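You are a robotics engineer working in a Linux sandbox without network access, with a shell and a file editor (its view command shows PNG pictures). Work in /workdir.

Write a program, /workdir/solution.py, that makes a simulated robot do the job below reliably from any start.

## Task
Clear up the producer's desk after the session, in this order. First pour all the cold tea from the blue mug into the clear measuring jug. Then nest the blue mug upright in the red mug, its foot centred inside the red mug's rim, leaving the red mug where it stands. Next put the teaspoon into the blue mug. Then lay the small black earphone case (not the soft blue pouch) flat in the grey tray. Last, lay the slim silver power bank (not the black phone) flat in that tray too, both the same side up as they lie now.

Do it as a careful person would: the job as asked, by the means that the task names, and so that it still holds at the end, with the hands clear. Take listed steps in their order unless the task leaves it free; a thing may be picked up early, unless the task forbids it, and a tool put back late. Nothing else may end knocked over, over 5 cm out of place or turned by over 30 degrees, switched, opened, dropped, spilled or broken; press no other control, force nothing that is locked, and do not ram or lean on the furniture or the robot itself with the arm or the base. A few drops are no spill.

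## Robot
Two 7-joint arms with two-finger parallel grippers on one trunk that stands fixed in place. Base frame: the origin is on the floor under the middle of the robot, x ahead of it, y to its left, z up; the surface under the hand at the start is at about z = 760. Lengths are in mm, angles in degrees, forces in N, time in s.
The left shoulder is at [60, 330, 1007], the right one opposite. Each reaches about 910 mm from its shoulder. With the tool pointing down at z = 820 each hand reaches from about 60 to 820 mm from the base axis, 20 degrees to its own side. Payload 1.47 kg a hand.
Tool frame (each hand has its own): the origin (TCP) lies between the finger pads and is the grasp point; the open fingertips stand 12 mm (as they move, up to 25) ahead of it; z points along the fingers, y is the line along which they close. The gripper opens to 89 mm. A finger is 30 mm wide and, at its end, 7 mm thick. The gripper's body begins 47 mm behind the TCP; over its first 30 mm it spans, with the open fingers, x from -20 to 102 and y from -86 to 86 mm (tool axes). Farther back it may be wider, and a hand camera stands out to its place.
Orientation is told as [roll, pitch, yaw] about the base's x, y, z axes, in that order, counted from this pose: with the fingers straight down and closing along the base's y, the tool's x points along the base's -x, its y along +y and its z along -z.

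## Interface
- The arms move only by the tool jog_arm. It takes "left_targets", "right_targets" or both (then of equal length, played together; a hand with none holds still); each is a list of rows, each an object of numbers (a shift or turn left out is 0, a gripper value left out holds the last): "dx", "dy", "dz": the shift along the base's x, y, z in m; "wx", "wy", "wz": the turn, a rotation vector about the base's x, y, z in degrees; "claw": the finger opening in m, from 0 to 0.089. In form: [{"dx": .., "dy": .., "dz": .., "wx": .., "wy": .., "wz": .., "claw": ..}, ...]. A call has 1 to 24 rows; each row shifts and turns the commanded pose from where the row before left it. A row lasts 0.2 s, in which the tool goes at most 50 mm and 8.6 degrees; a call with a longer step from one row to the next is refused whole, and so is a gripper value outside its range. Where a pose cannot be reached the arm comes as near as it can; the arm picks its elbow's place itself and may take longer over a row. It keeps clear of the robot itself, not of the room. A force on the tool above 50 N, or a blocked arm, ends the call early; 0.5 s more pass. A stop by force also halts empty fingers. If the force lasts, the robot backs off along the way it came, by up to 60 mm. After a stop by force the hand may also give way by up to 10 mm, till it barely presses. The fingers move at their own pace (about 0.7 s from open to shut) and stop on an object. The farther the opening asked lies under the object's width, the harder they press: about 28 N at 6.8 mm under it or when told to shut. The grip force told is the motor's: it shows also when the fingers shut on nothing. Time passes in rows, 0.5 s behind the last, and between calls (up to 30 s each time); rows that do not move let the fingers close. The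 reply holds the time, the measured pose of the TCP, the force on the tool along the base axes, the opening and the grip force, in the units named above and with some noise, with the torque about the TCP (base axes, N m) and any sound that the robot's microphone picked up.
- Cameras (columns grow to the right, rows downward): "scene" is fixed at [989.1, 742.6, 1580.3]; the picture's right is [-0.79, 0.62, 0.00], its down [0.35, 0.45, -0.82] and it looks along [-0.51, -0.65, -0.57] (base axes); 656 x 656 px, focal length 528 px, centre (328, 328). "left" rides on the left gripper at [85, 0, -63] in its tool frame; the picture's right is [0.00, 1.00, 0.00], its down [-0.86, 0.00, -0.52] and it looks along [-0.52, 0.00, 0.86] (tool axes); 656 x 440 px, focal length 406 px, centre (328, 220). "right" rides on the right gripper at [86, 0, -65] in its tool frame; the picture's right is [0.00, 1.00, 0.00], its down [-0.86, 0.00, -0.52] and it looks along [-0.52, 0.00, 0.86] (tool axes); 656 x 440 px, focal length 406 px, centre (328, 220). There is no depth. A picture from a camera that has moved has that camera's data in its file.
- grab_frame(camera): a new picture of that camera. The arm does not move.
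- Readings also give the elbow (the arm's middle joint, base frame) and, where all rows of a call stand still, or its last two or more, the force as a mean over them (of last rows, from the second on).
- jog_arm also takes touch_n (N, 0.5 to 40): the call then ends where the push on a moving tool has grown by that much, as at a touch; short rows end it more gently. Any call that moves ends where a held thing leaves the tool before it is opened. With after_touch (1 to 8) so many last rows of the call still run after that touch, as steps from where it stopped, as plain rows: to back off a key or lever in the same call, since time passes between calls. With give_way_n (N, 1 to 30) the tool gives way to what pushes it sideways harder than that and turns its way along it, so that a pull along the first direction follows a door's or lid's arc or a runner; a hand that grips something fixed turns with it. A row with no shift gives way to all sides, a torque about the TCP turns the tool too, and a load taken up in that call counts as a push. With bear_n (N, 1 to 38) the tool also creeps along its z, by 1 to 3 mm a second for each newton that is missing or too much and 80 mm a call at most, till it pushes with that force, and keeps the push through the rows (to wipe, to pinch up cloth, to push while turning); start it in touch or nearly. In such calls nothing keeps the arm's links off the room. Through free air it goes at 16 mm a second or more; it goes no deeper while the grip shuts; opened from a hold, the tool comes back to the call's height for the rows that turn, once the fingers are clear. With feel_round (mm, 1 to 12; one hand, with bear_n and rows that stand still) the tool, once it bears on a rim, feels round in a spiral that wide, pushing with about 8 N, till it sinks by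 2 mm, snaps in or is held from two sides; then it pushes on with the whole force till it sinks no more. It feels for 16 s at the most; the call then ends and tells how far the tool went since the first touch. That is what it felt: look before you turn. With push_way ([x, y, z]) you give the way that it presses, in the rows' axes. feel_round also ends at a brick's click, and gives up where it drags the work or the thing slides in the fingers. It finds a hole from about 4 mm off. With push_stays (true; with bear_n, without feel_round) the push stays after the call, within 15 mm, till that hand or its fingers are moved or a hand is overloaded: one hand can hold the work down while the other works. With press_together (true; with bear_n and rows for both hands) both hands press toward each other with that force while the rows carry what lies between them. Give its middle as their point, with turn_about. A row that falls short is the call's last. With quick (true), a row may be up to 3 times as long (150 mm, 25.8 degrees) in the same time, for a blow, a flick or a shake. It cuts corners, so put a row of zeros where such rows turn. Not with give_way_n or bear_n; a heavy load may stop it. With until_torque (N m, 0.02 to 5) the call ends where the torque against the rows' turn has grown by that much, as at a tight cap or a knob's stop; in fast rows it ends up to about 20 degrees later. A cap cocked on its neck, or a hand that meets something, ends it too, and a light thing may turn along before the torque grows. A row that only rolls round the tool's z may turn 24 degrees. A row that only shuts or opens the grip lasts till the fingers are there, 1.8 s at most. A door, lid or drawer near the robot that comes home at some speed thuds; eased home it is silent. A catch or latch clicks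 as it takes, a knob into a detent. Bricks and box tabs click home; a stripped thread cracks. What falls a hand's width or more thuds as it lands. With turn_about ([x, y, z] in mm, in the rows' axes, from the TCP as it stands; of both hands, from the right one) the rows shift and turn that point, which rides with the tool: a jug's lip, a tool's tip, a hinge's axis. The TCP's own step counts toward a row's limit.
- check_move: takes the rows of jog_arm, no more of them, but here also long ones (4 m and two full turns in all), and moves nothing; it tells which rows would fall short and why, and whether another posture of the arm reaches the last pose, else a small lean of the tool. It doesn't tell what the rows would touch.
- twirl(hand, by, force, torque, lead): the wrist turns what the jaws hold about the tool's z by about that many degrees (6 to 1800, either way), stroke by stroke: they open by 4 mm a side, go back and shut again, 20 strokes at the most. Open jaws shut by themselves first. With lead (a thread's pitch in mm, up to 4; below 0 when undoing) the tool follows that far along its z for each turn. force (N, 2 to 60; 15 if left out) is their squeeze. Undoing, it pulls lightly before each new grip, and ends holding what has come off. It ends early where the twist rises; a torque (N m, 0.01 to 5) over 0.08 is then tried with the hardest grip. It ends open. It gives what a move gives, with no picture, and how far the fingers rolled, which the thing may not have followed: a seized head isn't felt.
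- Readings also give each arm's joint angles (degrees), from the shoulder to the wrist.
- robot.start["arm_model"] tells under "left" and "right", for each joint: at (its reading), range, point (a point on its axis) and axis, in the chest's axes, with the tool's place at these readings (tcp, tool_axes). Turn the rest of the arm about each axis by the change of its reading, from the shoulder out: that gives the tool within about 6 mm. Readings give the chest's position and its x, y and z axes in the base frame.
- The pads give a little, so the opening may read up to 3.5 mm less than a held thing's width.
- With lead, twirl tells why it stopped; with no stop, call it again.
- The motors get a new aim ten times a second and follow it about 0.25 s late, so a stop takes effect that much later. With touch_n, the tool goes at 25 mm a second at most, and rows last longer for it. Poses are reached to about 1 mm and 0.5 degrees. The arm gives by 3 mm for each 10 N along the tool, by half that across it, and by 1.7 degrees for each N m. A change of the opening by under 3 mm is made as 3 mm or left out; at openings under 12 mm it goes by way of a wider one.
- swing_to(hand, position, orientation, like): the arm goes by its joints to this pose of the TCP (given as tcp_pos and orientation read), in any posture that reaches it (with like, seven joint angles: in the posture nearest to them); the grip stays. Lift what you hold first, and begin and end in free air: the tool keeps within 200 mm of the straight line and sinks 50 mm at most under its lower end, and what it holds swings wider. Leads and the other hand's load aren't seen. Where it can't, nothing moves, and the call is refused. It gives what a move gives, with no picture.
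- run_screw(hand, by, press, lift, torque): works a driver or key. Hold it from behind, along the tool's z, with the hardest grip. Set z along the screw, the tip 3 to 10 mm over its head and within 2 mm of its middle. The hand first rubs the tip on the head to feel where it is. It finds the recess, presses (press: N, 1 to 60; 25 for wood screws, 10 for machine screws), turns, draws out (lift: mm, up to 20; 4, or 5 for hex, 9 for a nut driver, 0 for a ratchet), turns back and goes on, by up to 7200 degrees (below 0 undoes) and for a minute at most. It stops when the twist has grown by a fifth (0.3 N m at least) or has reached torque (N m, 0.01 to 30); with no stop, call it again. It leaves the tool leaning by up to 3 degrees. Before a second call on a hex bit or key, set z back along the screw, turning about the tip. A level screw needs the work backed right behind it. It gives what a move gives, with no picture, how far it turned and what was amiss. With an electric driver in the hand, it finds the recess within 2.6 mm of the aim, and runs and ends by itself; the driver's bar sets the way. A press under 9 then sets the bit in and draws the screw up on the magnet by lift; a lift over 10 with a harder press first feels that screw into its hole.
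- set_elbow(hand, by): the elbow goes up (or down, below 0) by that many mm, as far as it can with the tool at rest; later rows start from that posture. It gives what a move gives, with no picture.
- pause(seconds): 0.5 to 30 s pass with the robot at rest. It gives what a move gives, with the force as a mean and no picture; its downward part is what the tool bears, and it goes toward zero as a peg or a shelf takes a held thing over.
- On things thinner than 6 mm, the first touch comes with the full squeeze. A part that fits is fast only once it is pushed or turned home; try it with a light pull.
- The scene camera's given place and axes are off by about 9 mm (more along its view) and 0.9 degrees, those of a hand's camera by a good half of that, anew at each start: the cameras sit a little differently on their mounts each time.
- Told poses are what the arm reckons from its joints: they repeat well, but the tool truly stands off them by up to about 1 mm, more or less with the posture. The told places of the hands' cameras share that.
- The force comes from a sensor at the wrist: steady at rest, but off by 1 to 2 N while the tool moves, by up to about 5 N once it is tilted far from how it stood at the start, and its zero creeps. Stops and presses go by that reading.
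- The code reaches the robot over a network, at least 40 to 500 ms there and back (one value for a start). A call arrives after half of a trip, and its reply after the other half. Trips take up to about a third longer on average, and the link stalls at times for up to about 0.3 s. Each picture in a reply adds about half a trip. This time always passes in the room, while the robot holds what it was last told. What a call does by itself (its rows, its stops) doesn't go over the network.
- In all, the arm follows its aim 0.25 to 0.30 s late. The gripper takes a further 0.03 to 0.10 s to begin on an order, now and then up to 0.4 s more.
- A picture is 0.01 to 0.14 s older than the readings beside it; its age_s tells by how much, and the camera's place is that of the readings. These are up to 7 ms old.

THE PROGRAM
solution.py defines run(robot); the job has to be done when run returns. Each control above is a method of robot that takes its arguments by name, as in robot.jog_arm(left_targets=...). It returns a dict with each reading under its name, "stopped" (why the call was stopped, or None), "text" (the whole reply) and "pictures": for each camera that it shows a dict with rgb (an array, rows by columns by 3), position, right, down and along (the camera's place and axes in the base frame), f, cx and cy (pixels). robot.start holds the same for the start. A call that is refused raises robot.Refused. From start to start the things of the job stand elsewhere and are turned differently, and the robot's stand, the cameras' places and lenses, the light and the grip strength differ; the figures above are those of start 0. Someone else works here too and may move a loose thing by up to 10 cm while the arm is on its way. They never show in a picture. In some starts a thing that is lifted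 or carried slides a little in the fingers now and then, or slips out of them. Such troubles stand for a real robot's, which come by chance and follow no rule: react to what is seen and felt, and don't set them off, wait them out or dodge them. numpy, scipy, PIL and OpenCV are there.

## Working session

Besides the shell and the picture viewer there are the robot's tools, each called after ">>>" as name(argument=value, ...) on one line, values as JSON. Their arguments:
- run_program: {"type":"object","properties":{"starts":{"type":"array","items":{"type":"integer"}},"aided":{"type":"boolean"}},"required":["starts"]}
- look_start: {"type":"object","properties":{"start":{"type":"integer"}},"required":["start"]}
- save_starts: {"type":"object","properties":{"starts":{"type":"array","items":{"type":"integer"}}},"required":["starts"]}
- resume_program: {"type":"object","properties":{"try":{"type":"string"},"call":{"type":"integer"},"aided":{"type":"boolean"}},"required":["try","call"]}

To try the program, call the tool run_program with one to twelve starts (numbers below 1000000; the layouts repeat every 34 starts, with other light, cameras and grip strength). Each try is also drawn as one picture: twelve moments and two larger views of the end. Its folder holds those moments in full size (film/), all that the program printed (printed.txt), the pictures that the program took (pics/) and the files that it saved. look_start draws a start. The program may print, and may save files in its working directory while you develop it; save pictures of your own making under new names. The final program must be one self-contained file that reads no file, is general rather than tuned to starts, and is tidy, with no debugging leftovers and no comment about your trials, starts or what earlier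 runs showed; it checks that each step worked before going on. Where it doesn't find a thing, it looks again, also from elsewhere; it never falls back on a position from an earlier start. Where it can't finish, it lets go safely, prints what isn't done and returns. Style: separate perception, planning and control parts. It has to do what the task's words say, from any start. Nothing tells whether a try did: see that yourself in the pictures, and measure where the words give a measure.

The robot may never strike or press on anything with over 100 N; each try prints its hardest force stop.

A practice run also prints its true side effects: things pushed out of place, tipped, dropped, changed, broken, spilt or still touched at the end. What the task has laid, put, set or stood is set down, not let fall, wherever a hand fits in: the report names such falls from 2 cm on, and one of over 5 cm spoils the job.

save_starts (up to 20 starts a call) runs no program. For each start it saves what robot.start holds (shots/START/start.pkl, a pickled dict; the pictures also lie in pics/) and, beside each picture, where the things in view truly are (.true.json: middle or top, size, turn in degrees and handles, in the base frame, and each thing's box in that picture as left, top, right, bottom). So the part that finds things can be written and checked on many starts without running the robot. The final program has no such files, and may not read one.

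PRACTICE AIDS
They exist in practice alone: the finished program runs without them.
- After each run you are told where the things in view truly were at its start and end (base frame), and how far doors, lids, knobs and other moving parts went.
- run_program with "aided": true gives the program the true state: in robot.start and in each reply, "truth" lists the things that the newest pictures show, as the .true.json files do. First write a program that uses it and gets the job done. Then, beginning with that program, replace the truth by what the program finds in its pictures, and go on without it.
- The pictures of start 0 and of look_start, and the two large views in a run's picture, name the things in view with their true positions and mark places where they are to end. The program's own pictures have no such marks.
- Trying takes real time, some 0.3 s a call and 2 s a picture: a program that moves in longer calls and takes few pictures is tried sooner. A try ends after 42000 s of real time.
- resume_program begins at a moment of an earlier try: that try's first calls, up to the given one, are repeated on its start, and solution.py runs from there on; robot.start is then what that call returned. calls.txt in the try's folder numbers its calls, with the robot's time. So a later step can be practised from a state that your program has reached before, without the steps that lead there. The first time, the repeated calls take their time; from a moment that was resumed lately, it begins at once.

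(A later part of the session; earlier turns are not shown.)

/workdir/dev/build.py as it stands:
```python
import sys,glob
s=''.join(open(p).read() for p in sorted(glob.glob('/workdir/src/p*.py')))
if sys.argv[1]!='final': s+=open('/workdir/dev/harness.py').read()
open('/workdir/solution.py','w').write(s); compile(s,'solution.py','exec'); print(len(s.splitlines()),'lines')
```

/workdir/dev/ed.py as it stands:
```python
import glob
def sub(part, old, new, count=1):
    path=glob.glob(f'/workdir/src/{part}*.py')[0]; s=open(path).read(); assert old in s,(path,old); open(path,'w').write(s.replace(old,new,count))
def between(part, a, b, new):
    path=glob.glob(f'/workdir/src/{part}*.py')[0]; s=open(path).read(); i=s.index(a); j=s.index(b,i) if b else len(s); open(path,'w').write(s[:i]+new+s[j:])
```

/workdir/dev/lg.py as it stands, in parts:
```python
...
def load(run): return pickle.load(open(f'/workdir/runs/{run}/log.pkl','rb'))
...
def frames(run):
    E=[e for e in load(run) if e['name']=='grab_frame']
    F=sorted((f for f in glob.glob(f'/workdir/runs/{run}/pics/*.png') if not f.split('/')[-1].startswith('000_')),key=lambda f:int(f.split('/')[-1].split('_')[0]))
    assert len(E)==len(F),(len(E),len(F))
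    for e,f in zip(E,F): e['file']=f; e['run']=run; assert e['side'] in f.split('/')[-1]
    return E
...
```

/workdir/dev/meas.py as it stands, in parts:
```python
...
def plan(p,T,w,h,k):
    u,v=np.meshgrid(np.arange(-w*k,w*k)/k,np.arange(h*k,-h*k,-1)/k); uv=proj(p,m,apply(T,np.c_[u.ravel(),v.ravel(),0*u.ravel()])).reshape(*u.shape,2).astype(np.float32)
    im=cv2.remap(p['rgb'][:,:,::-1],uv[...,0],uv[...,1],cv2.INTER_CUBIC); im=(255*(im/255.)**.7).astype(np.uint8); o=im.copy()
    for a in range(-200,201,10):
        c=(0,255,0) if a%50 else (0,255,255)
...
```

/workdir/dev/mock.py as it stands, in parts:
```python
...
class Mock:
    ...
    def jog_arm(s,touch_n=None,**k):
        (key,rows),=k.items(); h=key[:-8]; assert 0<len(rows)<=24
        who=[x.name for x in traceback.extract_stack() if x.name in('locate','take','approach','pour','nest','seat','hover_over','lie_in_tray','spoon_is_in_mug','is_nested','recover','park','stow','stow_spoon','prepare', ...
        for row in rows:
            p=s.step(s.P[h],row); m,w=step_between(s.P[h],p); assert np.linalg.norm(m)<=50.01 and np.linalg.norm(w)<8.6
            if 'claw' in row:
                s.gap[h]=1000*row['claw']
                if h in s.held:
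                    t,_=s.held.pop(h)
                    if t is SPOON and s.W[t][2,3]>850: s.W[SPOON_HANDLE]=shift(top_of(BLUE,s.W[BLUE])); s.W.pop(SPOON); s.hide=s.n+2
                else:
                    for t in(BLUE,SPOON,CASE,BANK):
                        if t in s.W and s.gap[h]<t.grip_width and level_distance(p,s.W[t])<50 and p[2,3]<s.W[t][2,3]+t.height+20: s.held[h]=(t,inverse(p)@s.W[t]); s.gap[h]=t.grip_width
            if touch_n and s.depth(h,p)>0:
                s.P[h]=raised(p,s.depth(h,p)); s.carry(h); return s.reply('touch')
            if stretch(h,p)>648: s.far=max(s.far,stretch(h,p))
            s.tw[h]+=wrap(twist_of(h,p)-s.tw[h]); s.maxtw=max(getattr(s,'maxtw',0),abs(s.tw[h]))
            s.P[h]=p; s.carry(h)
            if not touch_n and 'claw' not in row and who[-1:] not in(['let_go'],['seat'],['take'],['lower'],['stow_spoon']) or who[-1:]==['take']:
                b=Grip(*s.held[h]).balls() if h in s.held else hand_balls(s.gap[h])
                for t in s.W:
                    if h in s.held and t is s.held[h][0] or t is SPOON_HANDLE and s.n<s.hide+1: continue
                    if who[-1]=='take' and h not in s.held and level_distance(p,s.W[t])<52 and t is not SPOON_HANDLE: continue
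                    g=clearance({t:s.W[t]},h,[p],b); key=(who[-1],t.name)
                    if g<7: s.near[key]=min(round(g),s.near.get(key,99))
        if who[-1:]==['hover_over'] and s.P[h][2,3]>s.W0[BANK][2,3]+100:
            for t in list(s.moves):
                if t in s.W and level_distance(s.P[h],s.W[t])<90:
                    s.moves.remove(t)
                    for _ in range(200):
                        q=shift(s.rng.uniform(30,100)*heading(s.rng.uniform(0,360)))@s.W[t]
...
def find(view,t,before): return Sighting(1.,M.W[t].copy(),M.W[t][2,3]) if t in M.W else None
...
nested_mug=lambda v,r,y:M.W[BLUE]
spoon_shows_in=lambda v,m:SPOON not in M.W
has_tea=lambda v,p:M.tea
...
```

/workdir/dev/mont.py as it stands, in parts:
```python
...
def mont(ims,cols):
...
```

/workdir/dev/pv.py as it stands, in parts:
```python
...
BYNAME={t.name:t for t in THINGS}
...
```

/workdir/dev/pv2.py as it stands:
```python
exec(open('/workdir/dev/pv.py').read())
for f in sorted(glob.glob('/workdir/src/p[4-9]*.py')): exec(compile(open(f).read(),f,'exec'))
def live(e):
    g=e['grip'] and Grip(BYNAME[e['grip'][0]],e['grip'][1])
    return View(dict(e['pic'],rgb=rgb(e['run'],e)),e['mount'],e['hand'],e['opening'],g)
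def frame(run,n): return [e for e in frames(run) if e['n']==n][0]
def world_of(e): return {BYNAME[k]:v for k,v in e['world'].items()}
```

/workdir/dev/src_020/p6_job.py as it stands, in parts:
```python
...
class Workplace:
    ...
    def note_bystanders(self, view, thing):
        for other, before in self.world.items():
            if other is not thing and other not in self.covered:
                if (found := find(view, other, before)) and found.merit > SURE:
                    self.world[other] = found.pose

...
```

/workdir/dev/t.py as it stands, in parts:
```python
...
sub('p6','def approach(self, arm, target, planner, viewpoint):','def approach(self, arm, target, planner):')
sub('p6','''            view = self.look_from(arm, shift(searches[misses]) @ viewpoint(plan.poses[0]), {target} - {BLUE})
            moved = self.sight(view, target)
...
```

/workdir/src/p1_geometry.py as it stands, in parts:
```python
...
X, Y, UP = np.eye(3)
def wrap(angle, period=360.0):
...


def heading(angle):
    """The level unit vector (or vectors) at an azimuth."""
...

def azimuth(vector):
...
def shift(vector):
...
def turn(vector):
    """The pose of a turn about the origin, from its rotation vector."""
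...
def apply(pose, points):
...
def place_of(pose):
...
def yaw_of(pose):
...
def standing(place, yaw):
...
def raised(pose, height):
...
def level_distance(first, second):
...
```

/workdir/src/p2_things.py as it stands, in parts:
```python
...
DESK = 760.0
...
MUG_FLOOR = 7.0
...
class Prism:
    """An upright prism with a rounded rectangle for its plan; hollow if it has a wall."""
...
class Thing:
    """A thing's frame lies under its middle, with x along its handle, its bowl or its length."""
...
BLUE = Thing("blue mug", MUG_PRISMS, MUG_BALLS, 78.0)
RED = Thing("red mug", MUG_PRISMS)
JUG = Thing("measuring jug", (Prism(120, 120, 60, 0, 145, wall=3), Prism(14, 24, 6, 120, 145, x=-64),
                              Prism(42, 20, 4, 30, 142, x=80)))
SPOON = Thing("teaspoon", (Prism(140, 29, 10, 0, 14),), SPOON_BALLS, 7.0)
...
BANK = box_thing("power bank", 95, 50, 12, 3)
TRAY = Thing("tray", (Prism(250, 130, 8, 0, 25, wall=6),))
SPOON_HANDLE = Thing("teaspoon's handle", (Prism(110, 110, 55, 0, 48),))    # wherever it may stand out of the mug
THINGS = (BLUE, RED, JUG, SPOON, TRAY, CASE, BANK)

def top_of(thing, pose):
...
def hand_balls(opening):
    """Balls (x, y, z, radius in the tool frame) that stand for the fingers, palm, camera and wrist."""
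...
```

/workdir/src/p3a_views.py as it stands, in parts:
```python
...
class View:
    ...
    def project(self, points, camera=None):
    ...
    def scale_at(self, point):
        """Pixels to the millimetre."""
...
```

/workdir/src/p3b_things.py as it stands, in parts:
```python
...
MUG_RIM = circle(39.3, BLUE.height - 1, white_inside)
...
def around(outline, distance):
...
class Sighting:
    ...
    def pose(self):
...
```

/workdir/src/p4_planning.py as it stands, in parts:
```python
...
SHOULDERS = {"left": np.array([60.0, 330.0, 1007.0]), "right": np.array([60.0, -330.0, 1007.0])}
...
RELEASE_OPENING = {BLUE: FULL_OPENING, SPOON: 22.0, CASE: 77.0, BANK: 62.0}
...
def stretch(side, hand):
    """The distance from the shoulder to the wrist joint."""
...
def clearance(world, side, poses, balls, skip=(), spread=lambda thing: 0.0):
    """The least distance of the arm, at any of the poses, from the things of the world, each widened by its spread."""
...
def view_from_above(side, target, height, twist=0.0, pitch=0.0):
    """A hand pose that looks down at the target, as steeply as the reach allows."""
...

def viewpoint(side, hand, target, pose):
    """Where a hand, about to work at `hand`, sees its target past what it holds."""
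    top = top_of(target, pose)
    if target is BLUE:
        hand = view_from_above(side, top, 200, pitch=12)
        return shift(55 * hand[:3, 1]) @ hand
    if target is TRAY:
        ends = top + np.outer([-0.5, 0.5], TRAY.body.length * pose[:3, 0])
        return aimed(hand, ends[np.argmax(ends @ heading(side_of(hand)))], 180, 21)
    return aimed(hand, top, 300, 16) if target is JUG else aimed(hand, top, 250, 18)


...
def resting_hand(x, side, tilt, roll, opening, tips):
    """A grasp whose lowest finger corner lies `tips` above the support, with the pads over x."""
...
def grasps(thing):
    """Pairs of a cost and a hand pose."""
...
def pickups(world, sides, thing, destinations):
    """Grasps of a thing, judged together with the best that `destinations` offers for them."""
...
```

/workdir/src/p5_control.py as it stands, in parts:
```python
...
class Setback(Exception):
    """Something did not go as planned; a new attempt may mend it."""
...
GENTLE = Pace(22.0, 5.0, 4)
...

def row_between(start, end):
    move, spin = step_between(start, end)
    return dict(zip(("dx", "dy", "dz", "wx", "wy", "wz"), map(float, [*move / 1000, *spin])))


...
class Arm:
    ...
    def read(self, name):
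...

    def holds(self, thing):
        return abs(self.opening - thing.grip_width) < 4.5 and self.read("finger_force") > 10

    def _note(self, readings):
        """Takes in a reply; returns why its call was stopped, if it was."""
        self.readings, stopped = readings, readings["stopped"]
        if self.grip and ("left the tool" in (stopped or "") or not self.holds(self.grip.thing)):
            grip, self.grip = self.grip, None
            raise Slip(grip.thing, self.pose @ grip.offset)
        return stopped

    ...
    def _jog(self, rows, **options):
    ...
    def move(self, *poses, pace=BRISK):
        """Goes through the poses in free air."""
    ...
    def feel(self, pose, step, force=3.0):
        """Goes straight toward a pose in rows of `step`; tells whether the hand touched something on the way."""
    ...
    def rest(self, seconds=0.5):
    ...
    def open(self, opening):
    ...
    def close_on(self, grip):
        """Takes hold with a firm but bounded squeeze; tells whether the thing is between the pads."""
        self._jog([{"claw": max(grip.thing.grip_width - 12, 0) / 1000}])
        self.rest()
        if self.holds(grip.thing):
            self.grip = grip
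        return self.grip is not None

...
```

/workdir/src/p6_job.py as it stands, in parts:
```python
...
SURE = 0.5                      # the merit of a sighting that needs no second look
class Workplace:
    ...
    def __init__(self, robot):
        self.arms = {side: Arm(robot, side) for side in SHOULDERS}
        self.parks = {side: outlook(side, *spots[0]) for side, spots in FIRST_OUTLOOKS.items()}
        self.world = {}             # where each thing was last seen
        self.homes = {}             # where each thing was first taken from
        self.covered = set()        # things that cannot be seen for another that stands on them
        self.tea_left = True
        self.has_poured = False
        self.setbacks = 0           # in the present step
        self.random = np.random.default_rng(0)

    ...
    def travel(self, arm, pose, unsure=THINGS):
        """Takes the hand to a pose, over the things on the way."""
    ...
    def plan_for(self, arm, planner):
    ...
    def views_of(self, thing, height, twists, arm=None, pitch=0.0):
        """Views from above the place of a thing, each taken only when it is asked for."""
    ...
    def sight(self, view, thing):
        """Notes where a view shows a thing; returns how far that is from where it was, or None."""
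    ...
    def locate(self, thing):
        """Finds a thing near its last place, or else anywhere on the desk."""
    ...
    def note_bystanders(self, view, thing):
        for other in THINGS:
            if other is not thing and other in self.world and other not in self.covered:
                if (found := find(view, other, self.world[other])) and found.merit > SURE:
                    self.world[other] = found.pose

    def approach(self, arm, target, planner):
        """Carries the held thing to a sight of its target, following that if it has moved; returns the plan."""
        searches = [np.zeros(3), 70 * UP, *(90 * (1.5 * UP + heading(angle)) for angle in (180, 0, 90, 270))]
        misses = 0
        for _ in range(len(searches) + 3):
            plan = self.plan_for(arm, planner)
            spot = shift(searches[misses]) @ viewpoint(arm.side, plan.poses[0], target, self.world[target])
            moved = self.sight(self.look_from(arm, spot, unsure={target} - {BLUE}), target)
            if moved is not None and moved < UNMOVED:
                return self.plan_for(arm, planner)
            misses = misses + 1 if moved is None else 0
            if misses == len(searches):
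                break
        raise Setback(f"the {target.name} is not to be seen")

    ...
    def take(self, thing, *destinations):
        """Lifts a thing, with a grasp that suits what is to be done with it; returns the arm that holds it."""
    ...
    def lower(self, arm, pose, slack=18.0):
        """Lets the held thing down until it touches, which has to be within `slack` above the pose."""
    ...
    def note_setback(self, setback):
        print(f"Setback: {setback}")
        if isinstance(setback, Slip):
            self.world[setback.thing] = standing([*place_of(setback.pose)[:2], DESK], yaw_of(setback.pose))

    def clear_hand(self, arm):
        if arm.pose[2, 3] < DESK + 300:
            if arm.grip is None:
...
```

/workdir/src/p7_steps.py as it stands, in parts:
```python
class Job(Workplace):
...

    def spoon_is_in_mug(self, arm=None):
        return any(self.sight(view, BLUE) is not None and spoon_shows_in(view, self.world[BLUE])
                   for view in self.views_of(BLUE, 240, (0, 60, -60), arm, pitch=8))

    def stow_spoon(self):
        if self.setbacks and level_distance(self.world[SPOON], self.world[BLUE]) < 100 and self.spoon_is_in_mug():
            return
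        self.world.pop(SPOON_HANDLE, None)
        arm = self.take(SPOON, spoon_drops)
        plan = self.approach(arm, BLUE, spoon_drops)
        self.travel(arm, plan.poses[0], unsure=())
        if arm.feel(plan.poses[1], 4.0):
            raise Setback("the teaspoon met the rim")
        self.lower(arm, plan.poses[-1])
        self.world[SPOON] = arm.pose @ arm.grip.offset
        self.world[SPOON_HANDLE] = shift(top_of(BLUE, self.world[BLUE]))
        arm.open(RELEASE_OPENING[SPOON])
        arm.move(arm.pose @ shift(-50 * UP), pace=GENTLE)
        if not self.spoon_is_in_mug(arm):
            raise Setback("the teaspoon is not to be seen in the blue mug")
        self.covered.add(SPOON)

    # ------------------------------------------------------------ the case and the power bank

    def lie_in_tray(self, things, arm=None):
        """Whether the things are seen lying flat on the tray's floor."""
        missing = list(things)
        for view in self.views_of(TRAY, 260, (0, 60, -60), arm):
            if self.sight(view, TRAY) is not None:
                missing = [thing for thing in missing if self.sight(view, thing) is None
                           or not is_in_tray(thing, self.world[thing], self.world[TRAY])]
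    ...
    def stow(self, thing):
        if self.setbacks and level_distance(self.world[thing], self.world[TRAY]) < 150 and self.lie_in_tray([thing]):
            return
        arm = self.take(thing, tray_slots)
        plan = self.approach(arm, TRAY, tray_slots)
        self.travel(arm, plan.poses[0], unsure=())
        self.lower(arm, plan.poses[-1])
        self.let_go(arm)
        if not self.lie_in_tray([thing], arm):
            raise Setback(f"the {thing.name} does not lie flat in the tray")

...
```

```bash
cd /workdir; export OMP_NUM_THREADS=1; python - <<'E'
exec(open('/workdir/dev/pv2.py').read())
for e in frames('022_start20'):
    if 217<e['n']<265:
        W=world_of(e); 
        print(e['n'],e['stack'][-1],e['side'],{t.name[-6:]:np.round(place_of(W[t]),1).tolist() for t in (BLUE,BANK)},[ (n,None if r is None else round(r[0],2)) for n,r in e['finds']][:3], [round(o.cost,1) for o in pickups(W,SHOULDERS,BANK,[tray_slots])][:3])
E
python dev/lg.py c 022_start20 250 262 | cut -c1-140
```

```text
250 pau r 0 393.3 [769.1, -167.5, 822.7] J [7, 63, 17, 47, -21, 68, -39] el 1096 F [-0.01, 0.06, 0.16] g 71.8 
252 jog r 1 394.5 [768.3, -169.3, 822.9] J [7, 63, 17, 47, -21, 68, -39] el 1097 F [0.3, -0.1, 0.5] g 71.8 
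253 jog r 1 395.3 [767.8, -167.9, 822.8] J [7, 62, 17, 48, -21, 68, -39] el 1099 F [-0.2, 0.4, 0.3] g 71.8 
254 jog r 9 397.7 [768.4, -169.4, 788.6] J [7, 65, 16, 48, -21, 65, -39] el 1085 F [-0.1, 0.1, 0.2] g 71.8 
255 jog r 1 398.7 [768.2, -169.3, 788.3] J [7, 65, 16, 48, -21, 65, -39] el 1085 F [-0.14, 0.24, 0.25] g 50.3 
256 pau r 0 399.8 [768.2, -169.3, 788.3] J [7, 65, 16, 48, -21, 65, -39] el 1085 F [-0.12, 0.09, 0.35] g 50.3 
257 jog r 3 401.1 [768.4, -169.2, 818.5] J [7, 64, 17, 46, -20, 69, -40] el 1093 F [0.5, 0.0, -0.8] g 50.3 
259 jog r 10 404.2 [706.2, -182.5, 1057.7] J [7, 43, 18, 42, -16, 93, -42] el 1185 F [-0.4, 0.1, -1.4] g 50.3 
260 jog r 18 408.5 [517.5, 0.3, 900.7] J [8, 21, 33, 106, -19, 53, -40] el 1264 F [0.3, 0.2, -1.4] g 50.3 
261 set r 0 409.9 [517.9, 0.4, 901.1] J [35, 18, 2, 106, -6, 51, -49] el 1269 F [-0.2, 0.0, -0.8] g 50.3 
262 pau r 0 410.9 [517.9, 0.3, 900.8] J [35, 18, 2, 106, -6, 51, -49] el 1269 F [-0.13, -0.06, -0.86] g 50.3 Traceback (most recent call last):
  File "<stdin>", line 4, in <module>
  File "<string>", line 7, in world_of
KeyError: "teaspoon's handle"
```

```bash
cd /workdir; export OMP_NUM_THREADS=1; sed -i 's/^BYNAME=.*/BYNAME={t.name:t for t in (*THINGS,SPOON_HANDLE)}/' dev/pv.py; python - <<'E'
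exec(open('/workdir/dev/pv2.py').read())
for e in frames('022_start20'):
    if 217<e['n']<255:
        W=world_of(e); 
        print(e['n'],e['stack'][-1],e['side'],{t.name[-6:]:np.round(place_of(W[t]),1).tolist() for t in (BLUE,BANK)},[ (n[-5:],None if r is None else round(float(r[0]),2)) for n,r in e['finds']][:3], [round(float(o.cost),1) for o in pickups(W,SHOULDERS,BANK,[tray_slots])][:3])
e=frame('022_start20',[e['n'] for e in frames('022_start20') if e['n']>225][0]); W=world_of(e)
for side in SHOULDERS:
  out=[]
  for (c,l),key in zip(grasps(BANK),product((0, -16, 16), (0, 180), (0, 8, 15, 22, 30, 45), (0, -3, 3, -6, 6))):
    h=W[BANK]@l; P=[raised(h,54),h]; s=max(stretch(side,p) for p in P); g=clearance(W,side,P,hand_balls(72),skip=[BANK])
    if s<665 and g>-4: out.append((key,round(s),round(g)))
  print(side,out)
E
```

```text
221 locate right {'ue mug': [679.9, -272.1, 851.5], 'r bank': [779.3, -157.1, 761.0]} [(' bank', 0.87), ('e mug', None), ('g jug', None)] []
231 locate right {'ue mug': [679.9, -272.1, 851.5], 'r bank': [779.2, -156.0, 761.0]} [(' bank', 0.87), ('e mug', None), ('g jug', None)] []
238 locate right {'ue mug': [679.9, -272.1, 851.5], 'r bank': [779.1, -156.1, 761.0]} [(' bank', 0.87), ('e mug', 0.7), ('g jug', None)] []
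247 hover_over right {'ue mug': [679.4, -273.2, 851.5], 'r bank': [778.6, -154.8, 761.0]} [(' bank', 0.83)] [22.7]
251 hover_over right {'ue mug': [679.4, -273.2, 851.5], 'r bank': [778.8, -155.0, 761.0]} [(' bank', 0.79)] [22.9]
left []
right [((0, 0, 0, -3), 658, 6), ((0, 0, 0, -6), 648, 10), ((0, 180, 0, 3), 658, 4), ((0, 180, 0, 6), 648, 3), ((-16, 0, 0, -6), 637, 1), ((-16, 180, 8, 6), 664, -1), ((16, 0, 0, -6), 660, 19), ((16, 0, 8, -6), 634, -2), ((16, 180, 0, 6), 660, 18)]
```

```bash
cd /workdir; export OMP_NUM_THREADS=1; python - <<'E'
exec(open('/workdir/dev/pv2.py').read())
def best(W,label):
  print(label)
  for side in SHOULDERS:
    out=[]
    for x,s,tilt,roll,yaw in product((0, -16, 16), (0, 180), (0, 4, 8, 15, 22, 30, 45), (0, -3, 3, -6, 6),(0,-10,10,-20,20)):
      h=W[BANK]@turn(yaw*UP)@resting_hand(x,s,tilt,roll,50,2.5); P=[raised(h,54),h]; st=max(stretch(side,p) for p in P)
      if st<642:
        g={t.name[-6:]:round(clearance({t:W[t]},side,P,hand_balls(72))) for t in W if t in(BLUE,RED,SPOON_HANDLE,TRAY,JUG)}
        out.append((min(g.values()),(x,s,tilt,roll,yaw),round(st),{k:v for k,v in g.items() if v<20}))
    out.sort(key=lambda o:-o[0])
    for o in out[:3]+[o for o in out if o[1][4]==0][:2]: print('  ',side,o)
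for run,n in(('022_start20',225),('022_start29',240)):
  e=[e for e in frames(run) if e['n']>n][0]; W=world_of(e); best(W,run)
E
```

```text
022_start20
   right (7, (0, 0, 4, -6, -20), 639, {'handle': 7})
   right (6, (16, 0, 8, -6, -20), 637, {'handle': 6})
   right (5, (-16, 0, 0, -6, -10), 639, {'handle': 5})
   right (1, (-16, 0, 0, -6, 0), 637, {'handle': 1})
   right (0, (0, 0, 4, -6, 0), 635, {'handle': 0})
022_start29
   left (11, (-16, 180, 15, -6, 0), 629, {'ue mug': 18, 'ed mug': 16, 'handle': 11})
   left (9, (0, 180, 8, -6, 10), 640, {'ed mug': 18, 'handle': 9})
   left (9, (-16, 180, 15, -6, -10), 636, {'ue mug': 11, 'ed mug': 9, 'handle': 13})
   left (11, (-16, 180, 15, -6, 0), 629, {'ue mug': 18, 'ed mug': 16, 'handle': 11})
   left (4, (-16, 180, 15, -3, 0), 627, {'ue mug': 17, 'ed mug': 15, 'handle': 4})
   right (30, (-16, 0, 45, -6, -20), 641, {})
   right (23, (0, 0, 45, -6, -20), 634, {})
   right (23, (-16, 0, 30, -3, -20), 634, {})
   right (-7, (0, 0, 22, -6, 0), 641, {'ue mug': 17, 'handle': -7})
   right (-8, (0, 0, 0, -6, 0), 585, {'ue mug': 16, 'ed mug': 13, 'handle': -8})
```

```bash
cd /workdir; export OMP_NUM_THREADS=1; python - <<'E'
exec(open('dev/ed.py').read())
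between('p3b','def spoon_shows_in','def has_tea','''def spoon_handle(view, mug):
    """The pose, on the mug's top, that points to where a straight handle rises from its floor to its rim; or None."""
    shares = np.linspace(0.35, 0.95, 20)[:, None]
    feet = np.array([[x, y, MUG_FLOOR] for x, y in product(range(-28, 29, 4), repeat=2) if np.hypot(x, y) < 29])
    tops = around(MUG_RIM, -6)
    lines = feet[:, None, None] * (1 - shares) + tops[None, :, None] * shares
    pixels = view.project(apply(mug, lines)).reshape(-1, len(shares), 2)
    along = pixels[:, -1] - pixels[:, 0]
    length = np.linalg.norm(along, axis=1, keepdims=True)
    agreement = view.agreement(pixels, (along[:, ::-1] * [1, -1] / length)[:, None])
    scores = np.percentile(agreement, 25, axis=1) * (length[:, 0] > 22 * view.scale_at(top_of(BLUE, mug)))
    if scores.max() < 0.55:
        return None
    return standing(top_of(BLUE, mug), yaw_of(mug) + azimuth(tops[scores.argmax() % len(tops)]))


''')
E
cat > dev/t1.py <<'E'
exec(open('/workdir/dev/pv2.py').read())
runs=[d.split('/')[-2] for d in sorted(glob.glob('/workdir/runs/*/log.pkl'))]; runs=[r for r in runs if r[:3] in('012','015','020','022')]
for run in runs:
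  out=[]
  for e in frames(run):
    if e['stack'][-1]=='spoon_is_in_mug' and 'teaspoon' in e['true']:
        v=live(e); f=[r for n,r in e['finds'] if n=='blue mug']
        if not f or f[0] is None: continue
        mug=f[0][1]; h=spoon_handle(v,mug); T=[t for t in e['r']['truth'] if t['name']=='teaspoon'][0]
        d=np.array(T['centre'])-place_of(mug); inside_=np.linalg.norm(d[:2])<40 and T['centre'][2]>880
        out.append((None if h is None else round(wrap(yaw_of(h)-T['yaw']-180)),T['tilt'],round(T['foot_top_z'][1]-top_of(BLUE,mug)[2]),np.round(np.linalg.norm(d[:2])).item()) if inside_ else ('out',h is not None))
  print(run,out)
E
python dev/t1.py
```

```text
012_start14 [(-7, 65, 42, 18.0), (9, 65, 42, 18.0)]
012_start16 []
012_start17 [(-9, 70, 46, 23.0), (-9, 70, 46, 23.0)]
012_start18 []
012_start19 [(7, 64, 40, 19.0), (8, 64, 40, 19.0)]
012_start20 [(-7, 65, 42, 18.0), (-8, 65, 42, 19.0)]
012_start21 []
012_start22 [(10, 66, 40, 20.0), (9, 66, 40, 20.0)]
015_start16 [(-4, 66, 42, 18.0), (8, 66, 42, 19.0)]
015_start18 [(-6, 65, 42, 19.0), (-5, 65, 42, 20.0)]
015_start21 [(-2, 63, 38, 16.0), (7, 63, 38, 16.0)]
015_start23 [(-7, 64, 40, 17.0), (-5, 64, 40, 17.0)]
015_start24 [(6, 68, 44, 19.0), (10, 68, 44, 22.0)]
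015_start25 [(-5, 64, 40, 15.0), (8, 64, 40, 15.0)]
020_start26 [(-8, 67, 42, 18.0), (-11, 67, 42, 18.0)]
020_start27 [(-5, 65, 40, 18.0), (-5, 65, 40, 18.0)]
020_start28 [(-4, 60, 34, 8.0), (-6, 60, 34, 8.0)]
020_start29 [(8, 64, 40, 19.0)]
020_start30 [(-6, 65, 42, 19.0), (9, 65, 42, 18.0)]
020_start31 [(8, 61, 36, 13.0), (8, 61, 36, 13.0)]
020_start32 [(-2, 118, 40, 21.0), (3, 118, 40, 21.0)]
020_start33 [(-5, 64, 40, 18.0), (-7, 64, 40, 19.0)]
022_start20 [(-6, 66, 42, 17.0), (-5, 66, 42, 17.0)]
022_start29 [(3, 65, 40, 18.0), (0, 65, 40, 19.0)]
022_start33 [(-5, 59, 34, 11.0), (7, 59, 34, 11.0)]
022_start34 [(-8, 66, 40, 19.0), (-9, 66, 40, 19.0)]
022_start35 [('out', False), ('out', False), ('out', False), ('out', False), ('out', False), ('out', False), ('out', False), ('out', False), ('out', False), ('out', False), ('out', False), ('out', False)]
022_start36 [(7, 66, 42, 18.0), (8, 66, 42, 18.0)]
022_start37 [(0, 67, 44, 19.0), (0, 67, 44, 19.0)]
022_start38 [(9, 65, 40, 19.0), (9, 65, 40, 19.0)]
```

```bash
cd /workdir; export OMP_NUM_THREADS=1; python - <<'E'
exec(open('dev/ed.py').read())
sub('p2','''SPOON_HANDLE = Thing("teaspoon's handle", (Prism(110, 110, 55, 0, 48),))    # wherever it may stand out of the mug
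''','')
sub('p3b','''def spoon_handle(view, mug):
    """The pose, on the mug's top, that points to where a straight handle rises from its floor to its rim; or None."""''','''def spoon_in_mug(view, mug):
    """The pose of the teaspoon, if a straight handle is seen to rise from the mug's floor to its rim; or None."""''')
sub('p3b','''    return standing(top_of(BLUE, mug), yaw_of(mug) + azimuth(tops[scores.argmax() % len(tops)]))''',
'''    toward_handle = azimuth(tops[scores.argmax() % len(tops)])
    return mug @ standing(18 * heading(toward_handle) + 70 * UP, toward_handle + 180) @ turn(65 * Y) @ shift(-7 * UP)''')
between('p7','    def spoon_is_in_mug','    # ------------------------------------------------------------ the case','''    def spoon_is_in_mug(self, arm=None):
        for view in self.views_of(BLUE, 240, (0, 60, -60), arm, pitch=8):
            if self.sight(view, BLUE) is not None and (spoon := spoon_in_mug(view, self.world[BLUE])) is not None:
                self.world[SPOON] = spoon
                self.covered.add(SPOON)
                return True
        return False

    def stow_spoon(self):
        if self.setbacks and self.spoon_is_in_mug():
            return
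        arm = self.take(SPOON, spoon_drops)
        above, halfway, inside_mug = self.plan_for(arm, spoon_drops).poses
        self.travel(arm, above, unsure=())
        if arm.feel(halfway, 4.0):
            raise Setback("the teaspoon met the rim")
        self.lower(arm, inside_mug)
        self.world[SPOON] = arm.pose @ arm.grip.offset
        arm.open(RELEASE_OPENING[SPOON])
        arm.move(arm.pose @ shift(-50 * UP), pace=GENTLE)
        if not self.spoon_is_in_mug(arm):
            raise Setback("the teaspoon is not to be seen in the blue mug")

''')
sub('p4','''    if target is BLUE:
        hand = view_from_above(side, top, 200, pitch=12)
        return shift(55 * hand[:3, 1]) @ hand
''','')
sub('p4','def viewpoint(side, hand,','def viewpoint(hand,')
sub('p6','viewpoint(arm.side, plan.poses[0]','viewpoint(plan.poses[0]')
sub('p6','unsure={target} - {BLUE}','unsure=[target]')
sub('p6','''        for other in THINGS:
            if other is not thing and other in self.world and other not in self.covered:
                if (found := find(view, other, self.world[other])) and found.merit > SURE:''','''        for other, before in self.world.items():
            if other is not thing and other not in self.covered:
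                if (found := find(view, other, before)) and found.merit > SURE:''')
between('p5','    def holds','    def _note','''    def holds(self, thing):
        """Whether the fingers, told to squeeze a thing, are kept apart."""
        return self.opening > squeeze(thing) + 1.2 and self.read("finger_force") > 10

''')
sub('p5','''        self._jog([{"claw": max(grip.thing.grip_width - 12, 0) / 1000}])
        self.rest()
        if self.holds(grip.thing):''','''        self._jog([{"claw": squeeze(grip.thing) / 1000}])
        self.rest()
        if self.holds(grip.thing) and abs(self.opening - grip.thing.grip_width) < 4.5:''')
sub('p5','''        """Takes hold with a firm but bounded squeeze; tells whether the thing is between the pads."""''','''        """Takes hold; tells whether the thing is between the pads."""''')
sub('p5','''def row_between''','''def squeeze(thing):
    """The opening to ask for a firm but bounded hold."""
    return max(thing.grip_width - 12, 0.0)


def row_between''')
s=open('dev/mock.py').read()
s=s.replace("s.W[SPOON_HANDLE]=shift(top_of(BLUE,s.W[BLUE])); s.W.pop(SPOON); s.hide=s.n+2","s.hide=s.n+2").replace(" or t is SPOON_HANDLE and s.n<s.hide+1"," or t is SPOON and s.n<getattr(s,'hide',0)+1").replace(" and t is not SPOON_HANDLE","").replace("spoon_shows_in=lambda v,m:SPOON not in M.W","spoon_in_mug=lambda v,m:M.W[SPOON] if M.W[SPOON][2,3]>850 else None")
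open('dev/mock.py','w').write(s)
s=open('dev/pv.py').read().replace("(*THINGS,SPOON_HANDLE)","THINGS"); open('dev/pv.py','w').write(s)
s=open('dev/pv2.py').read().replace("in e['world'].items()}","in e['world'].items() if k in BYNAME}"); open('dev/pv2.py','w').write(s)
E
(python dev/mock.py 0 17 > dev/o0.txt 2>&1 &) ; python dev/mock.py 17 34 > dev/o1.txt 2>&1; sleep 10; cat dev/o0.txt dev/o1.txt; python dev/mock.py 20 21 v 2>&1 | grep bank;  python dev/mock.py 29 30 v 2>&1 | grep bank
python - <<'E'
import sys,glob; sys.path.insert(0,'dev')
from lg import *
for d in sorted(glob.glob('runs/02[02]*')):
    L=load(d[5:]); print(d[5:],[ (round(e['r'][s+'_finger_gap'],1),round(e['r'][s+'_finger_force'])) for e in L for s in('left','right') if e['r'].get('stopped') and 'left the' in e['r']['stopped'] and s in e['r']['stopped'][:35]],end='; ')
E
```

```text
31 calls 229 5s far 0 tw 117 {('take', 'tray'): 6} [] 
> r bank r c5.7 tilt9 tw47 d628 [ 777. -154.] 61 mug [ 677. -271.] 169
> r bank r c8.0 tilt9 tw-62 d600 [691. -75.] 141 mug [580. -99.] -172
020_start26 []; 020_start27 []; 020_start28 []; 020_start29 []; 020_start30 []; 020_start31 []; 020_start32 [(0.0, 22), (0.0, 21), (38.0, 0)]; 020_start33 []; 022_start20 []; 022_start29 []; 022_start33 []; 022_start34 [(38.0, 0)]; 022_start35 [(0.0, 20)]; 022_start36 []; 022_start37 [(0.0, 22)]; 022_start38 []; 
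```

```bash
cd /workdir; export OMP_NUM_THREADS=1; python - <<'E'
exec(open('dev/ed.py').read())
sub('p7','''        if self.setbacks and self.spoon_is_in_mug():
            return
''','''        if self.setbacks:
            if level_distance(self.world[SPOON], self.world[BLUE]) < 100 and self.spoon_is_in_mug():
                return
            self.locate(BLUE)
''')
sub('p7','''        if self.setbacks and level_distance(self.world[thing], self.world[TRAY]) < 150 and self.lie_in_tray([thing]):
            return
''','''        if thing in self.fallen:
            self.fallen.remove(thing)
        elif self.setbacks and level_distance(self.world[thing], self.world[TRAY]) < 150 and self.lie_in_tray([thing]):
            return
''')
sub('p6','''        self.tea_left = True
''','''        self.fallen = set()         # things that are to be set down anew, wherever they have landed
        self.tea_left = True
''')
sub('p6','''yaw_of(setback.pose))
''','''yaw_of(setback.pose))
            if setback.pose[2, 3] > DESK + TRAY.height:
                self.fallen.add(setback.thing)
''')
E
python dev/mock.py 35 38 v 2>&1 | grep '^[0-9]'; python dev/build.py dev
```

```text
35 calls 258 7s far 0 tw 117 {} [] 
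36 calls 255 7s far 0 tw 118 {('take', 'teaspoon'): 1} [] 
37 calls 255 7s far 0 tw 117 {} [] 
1953 lines
```

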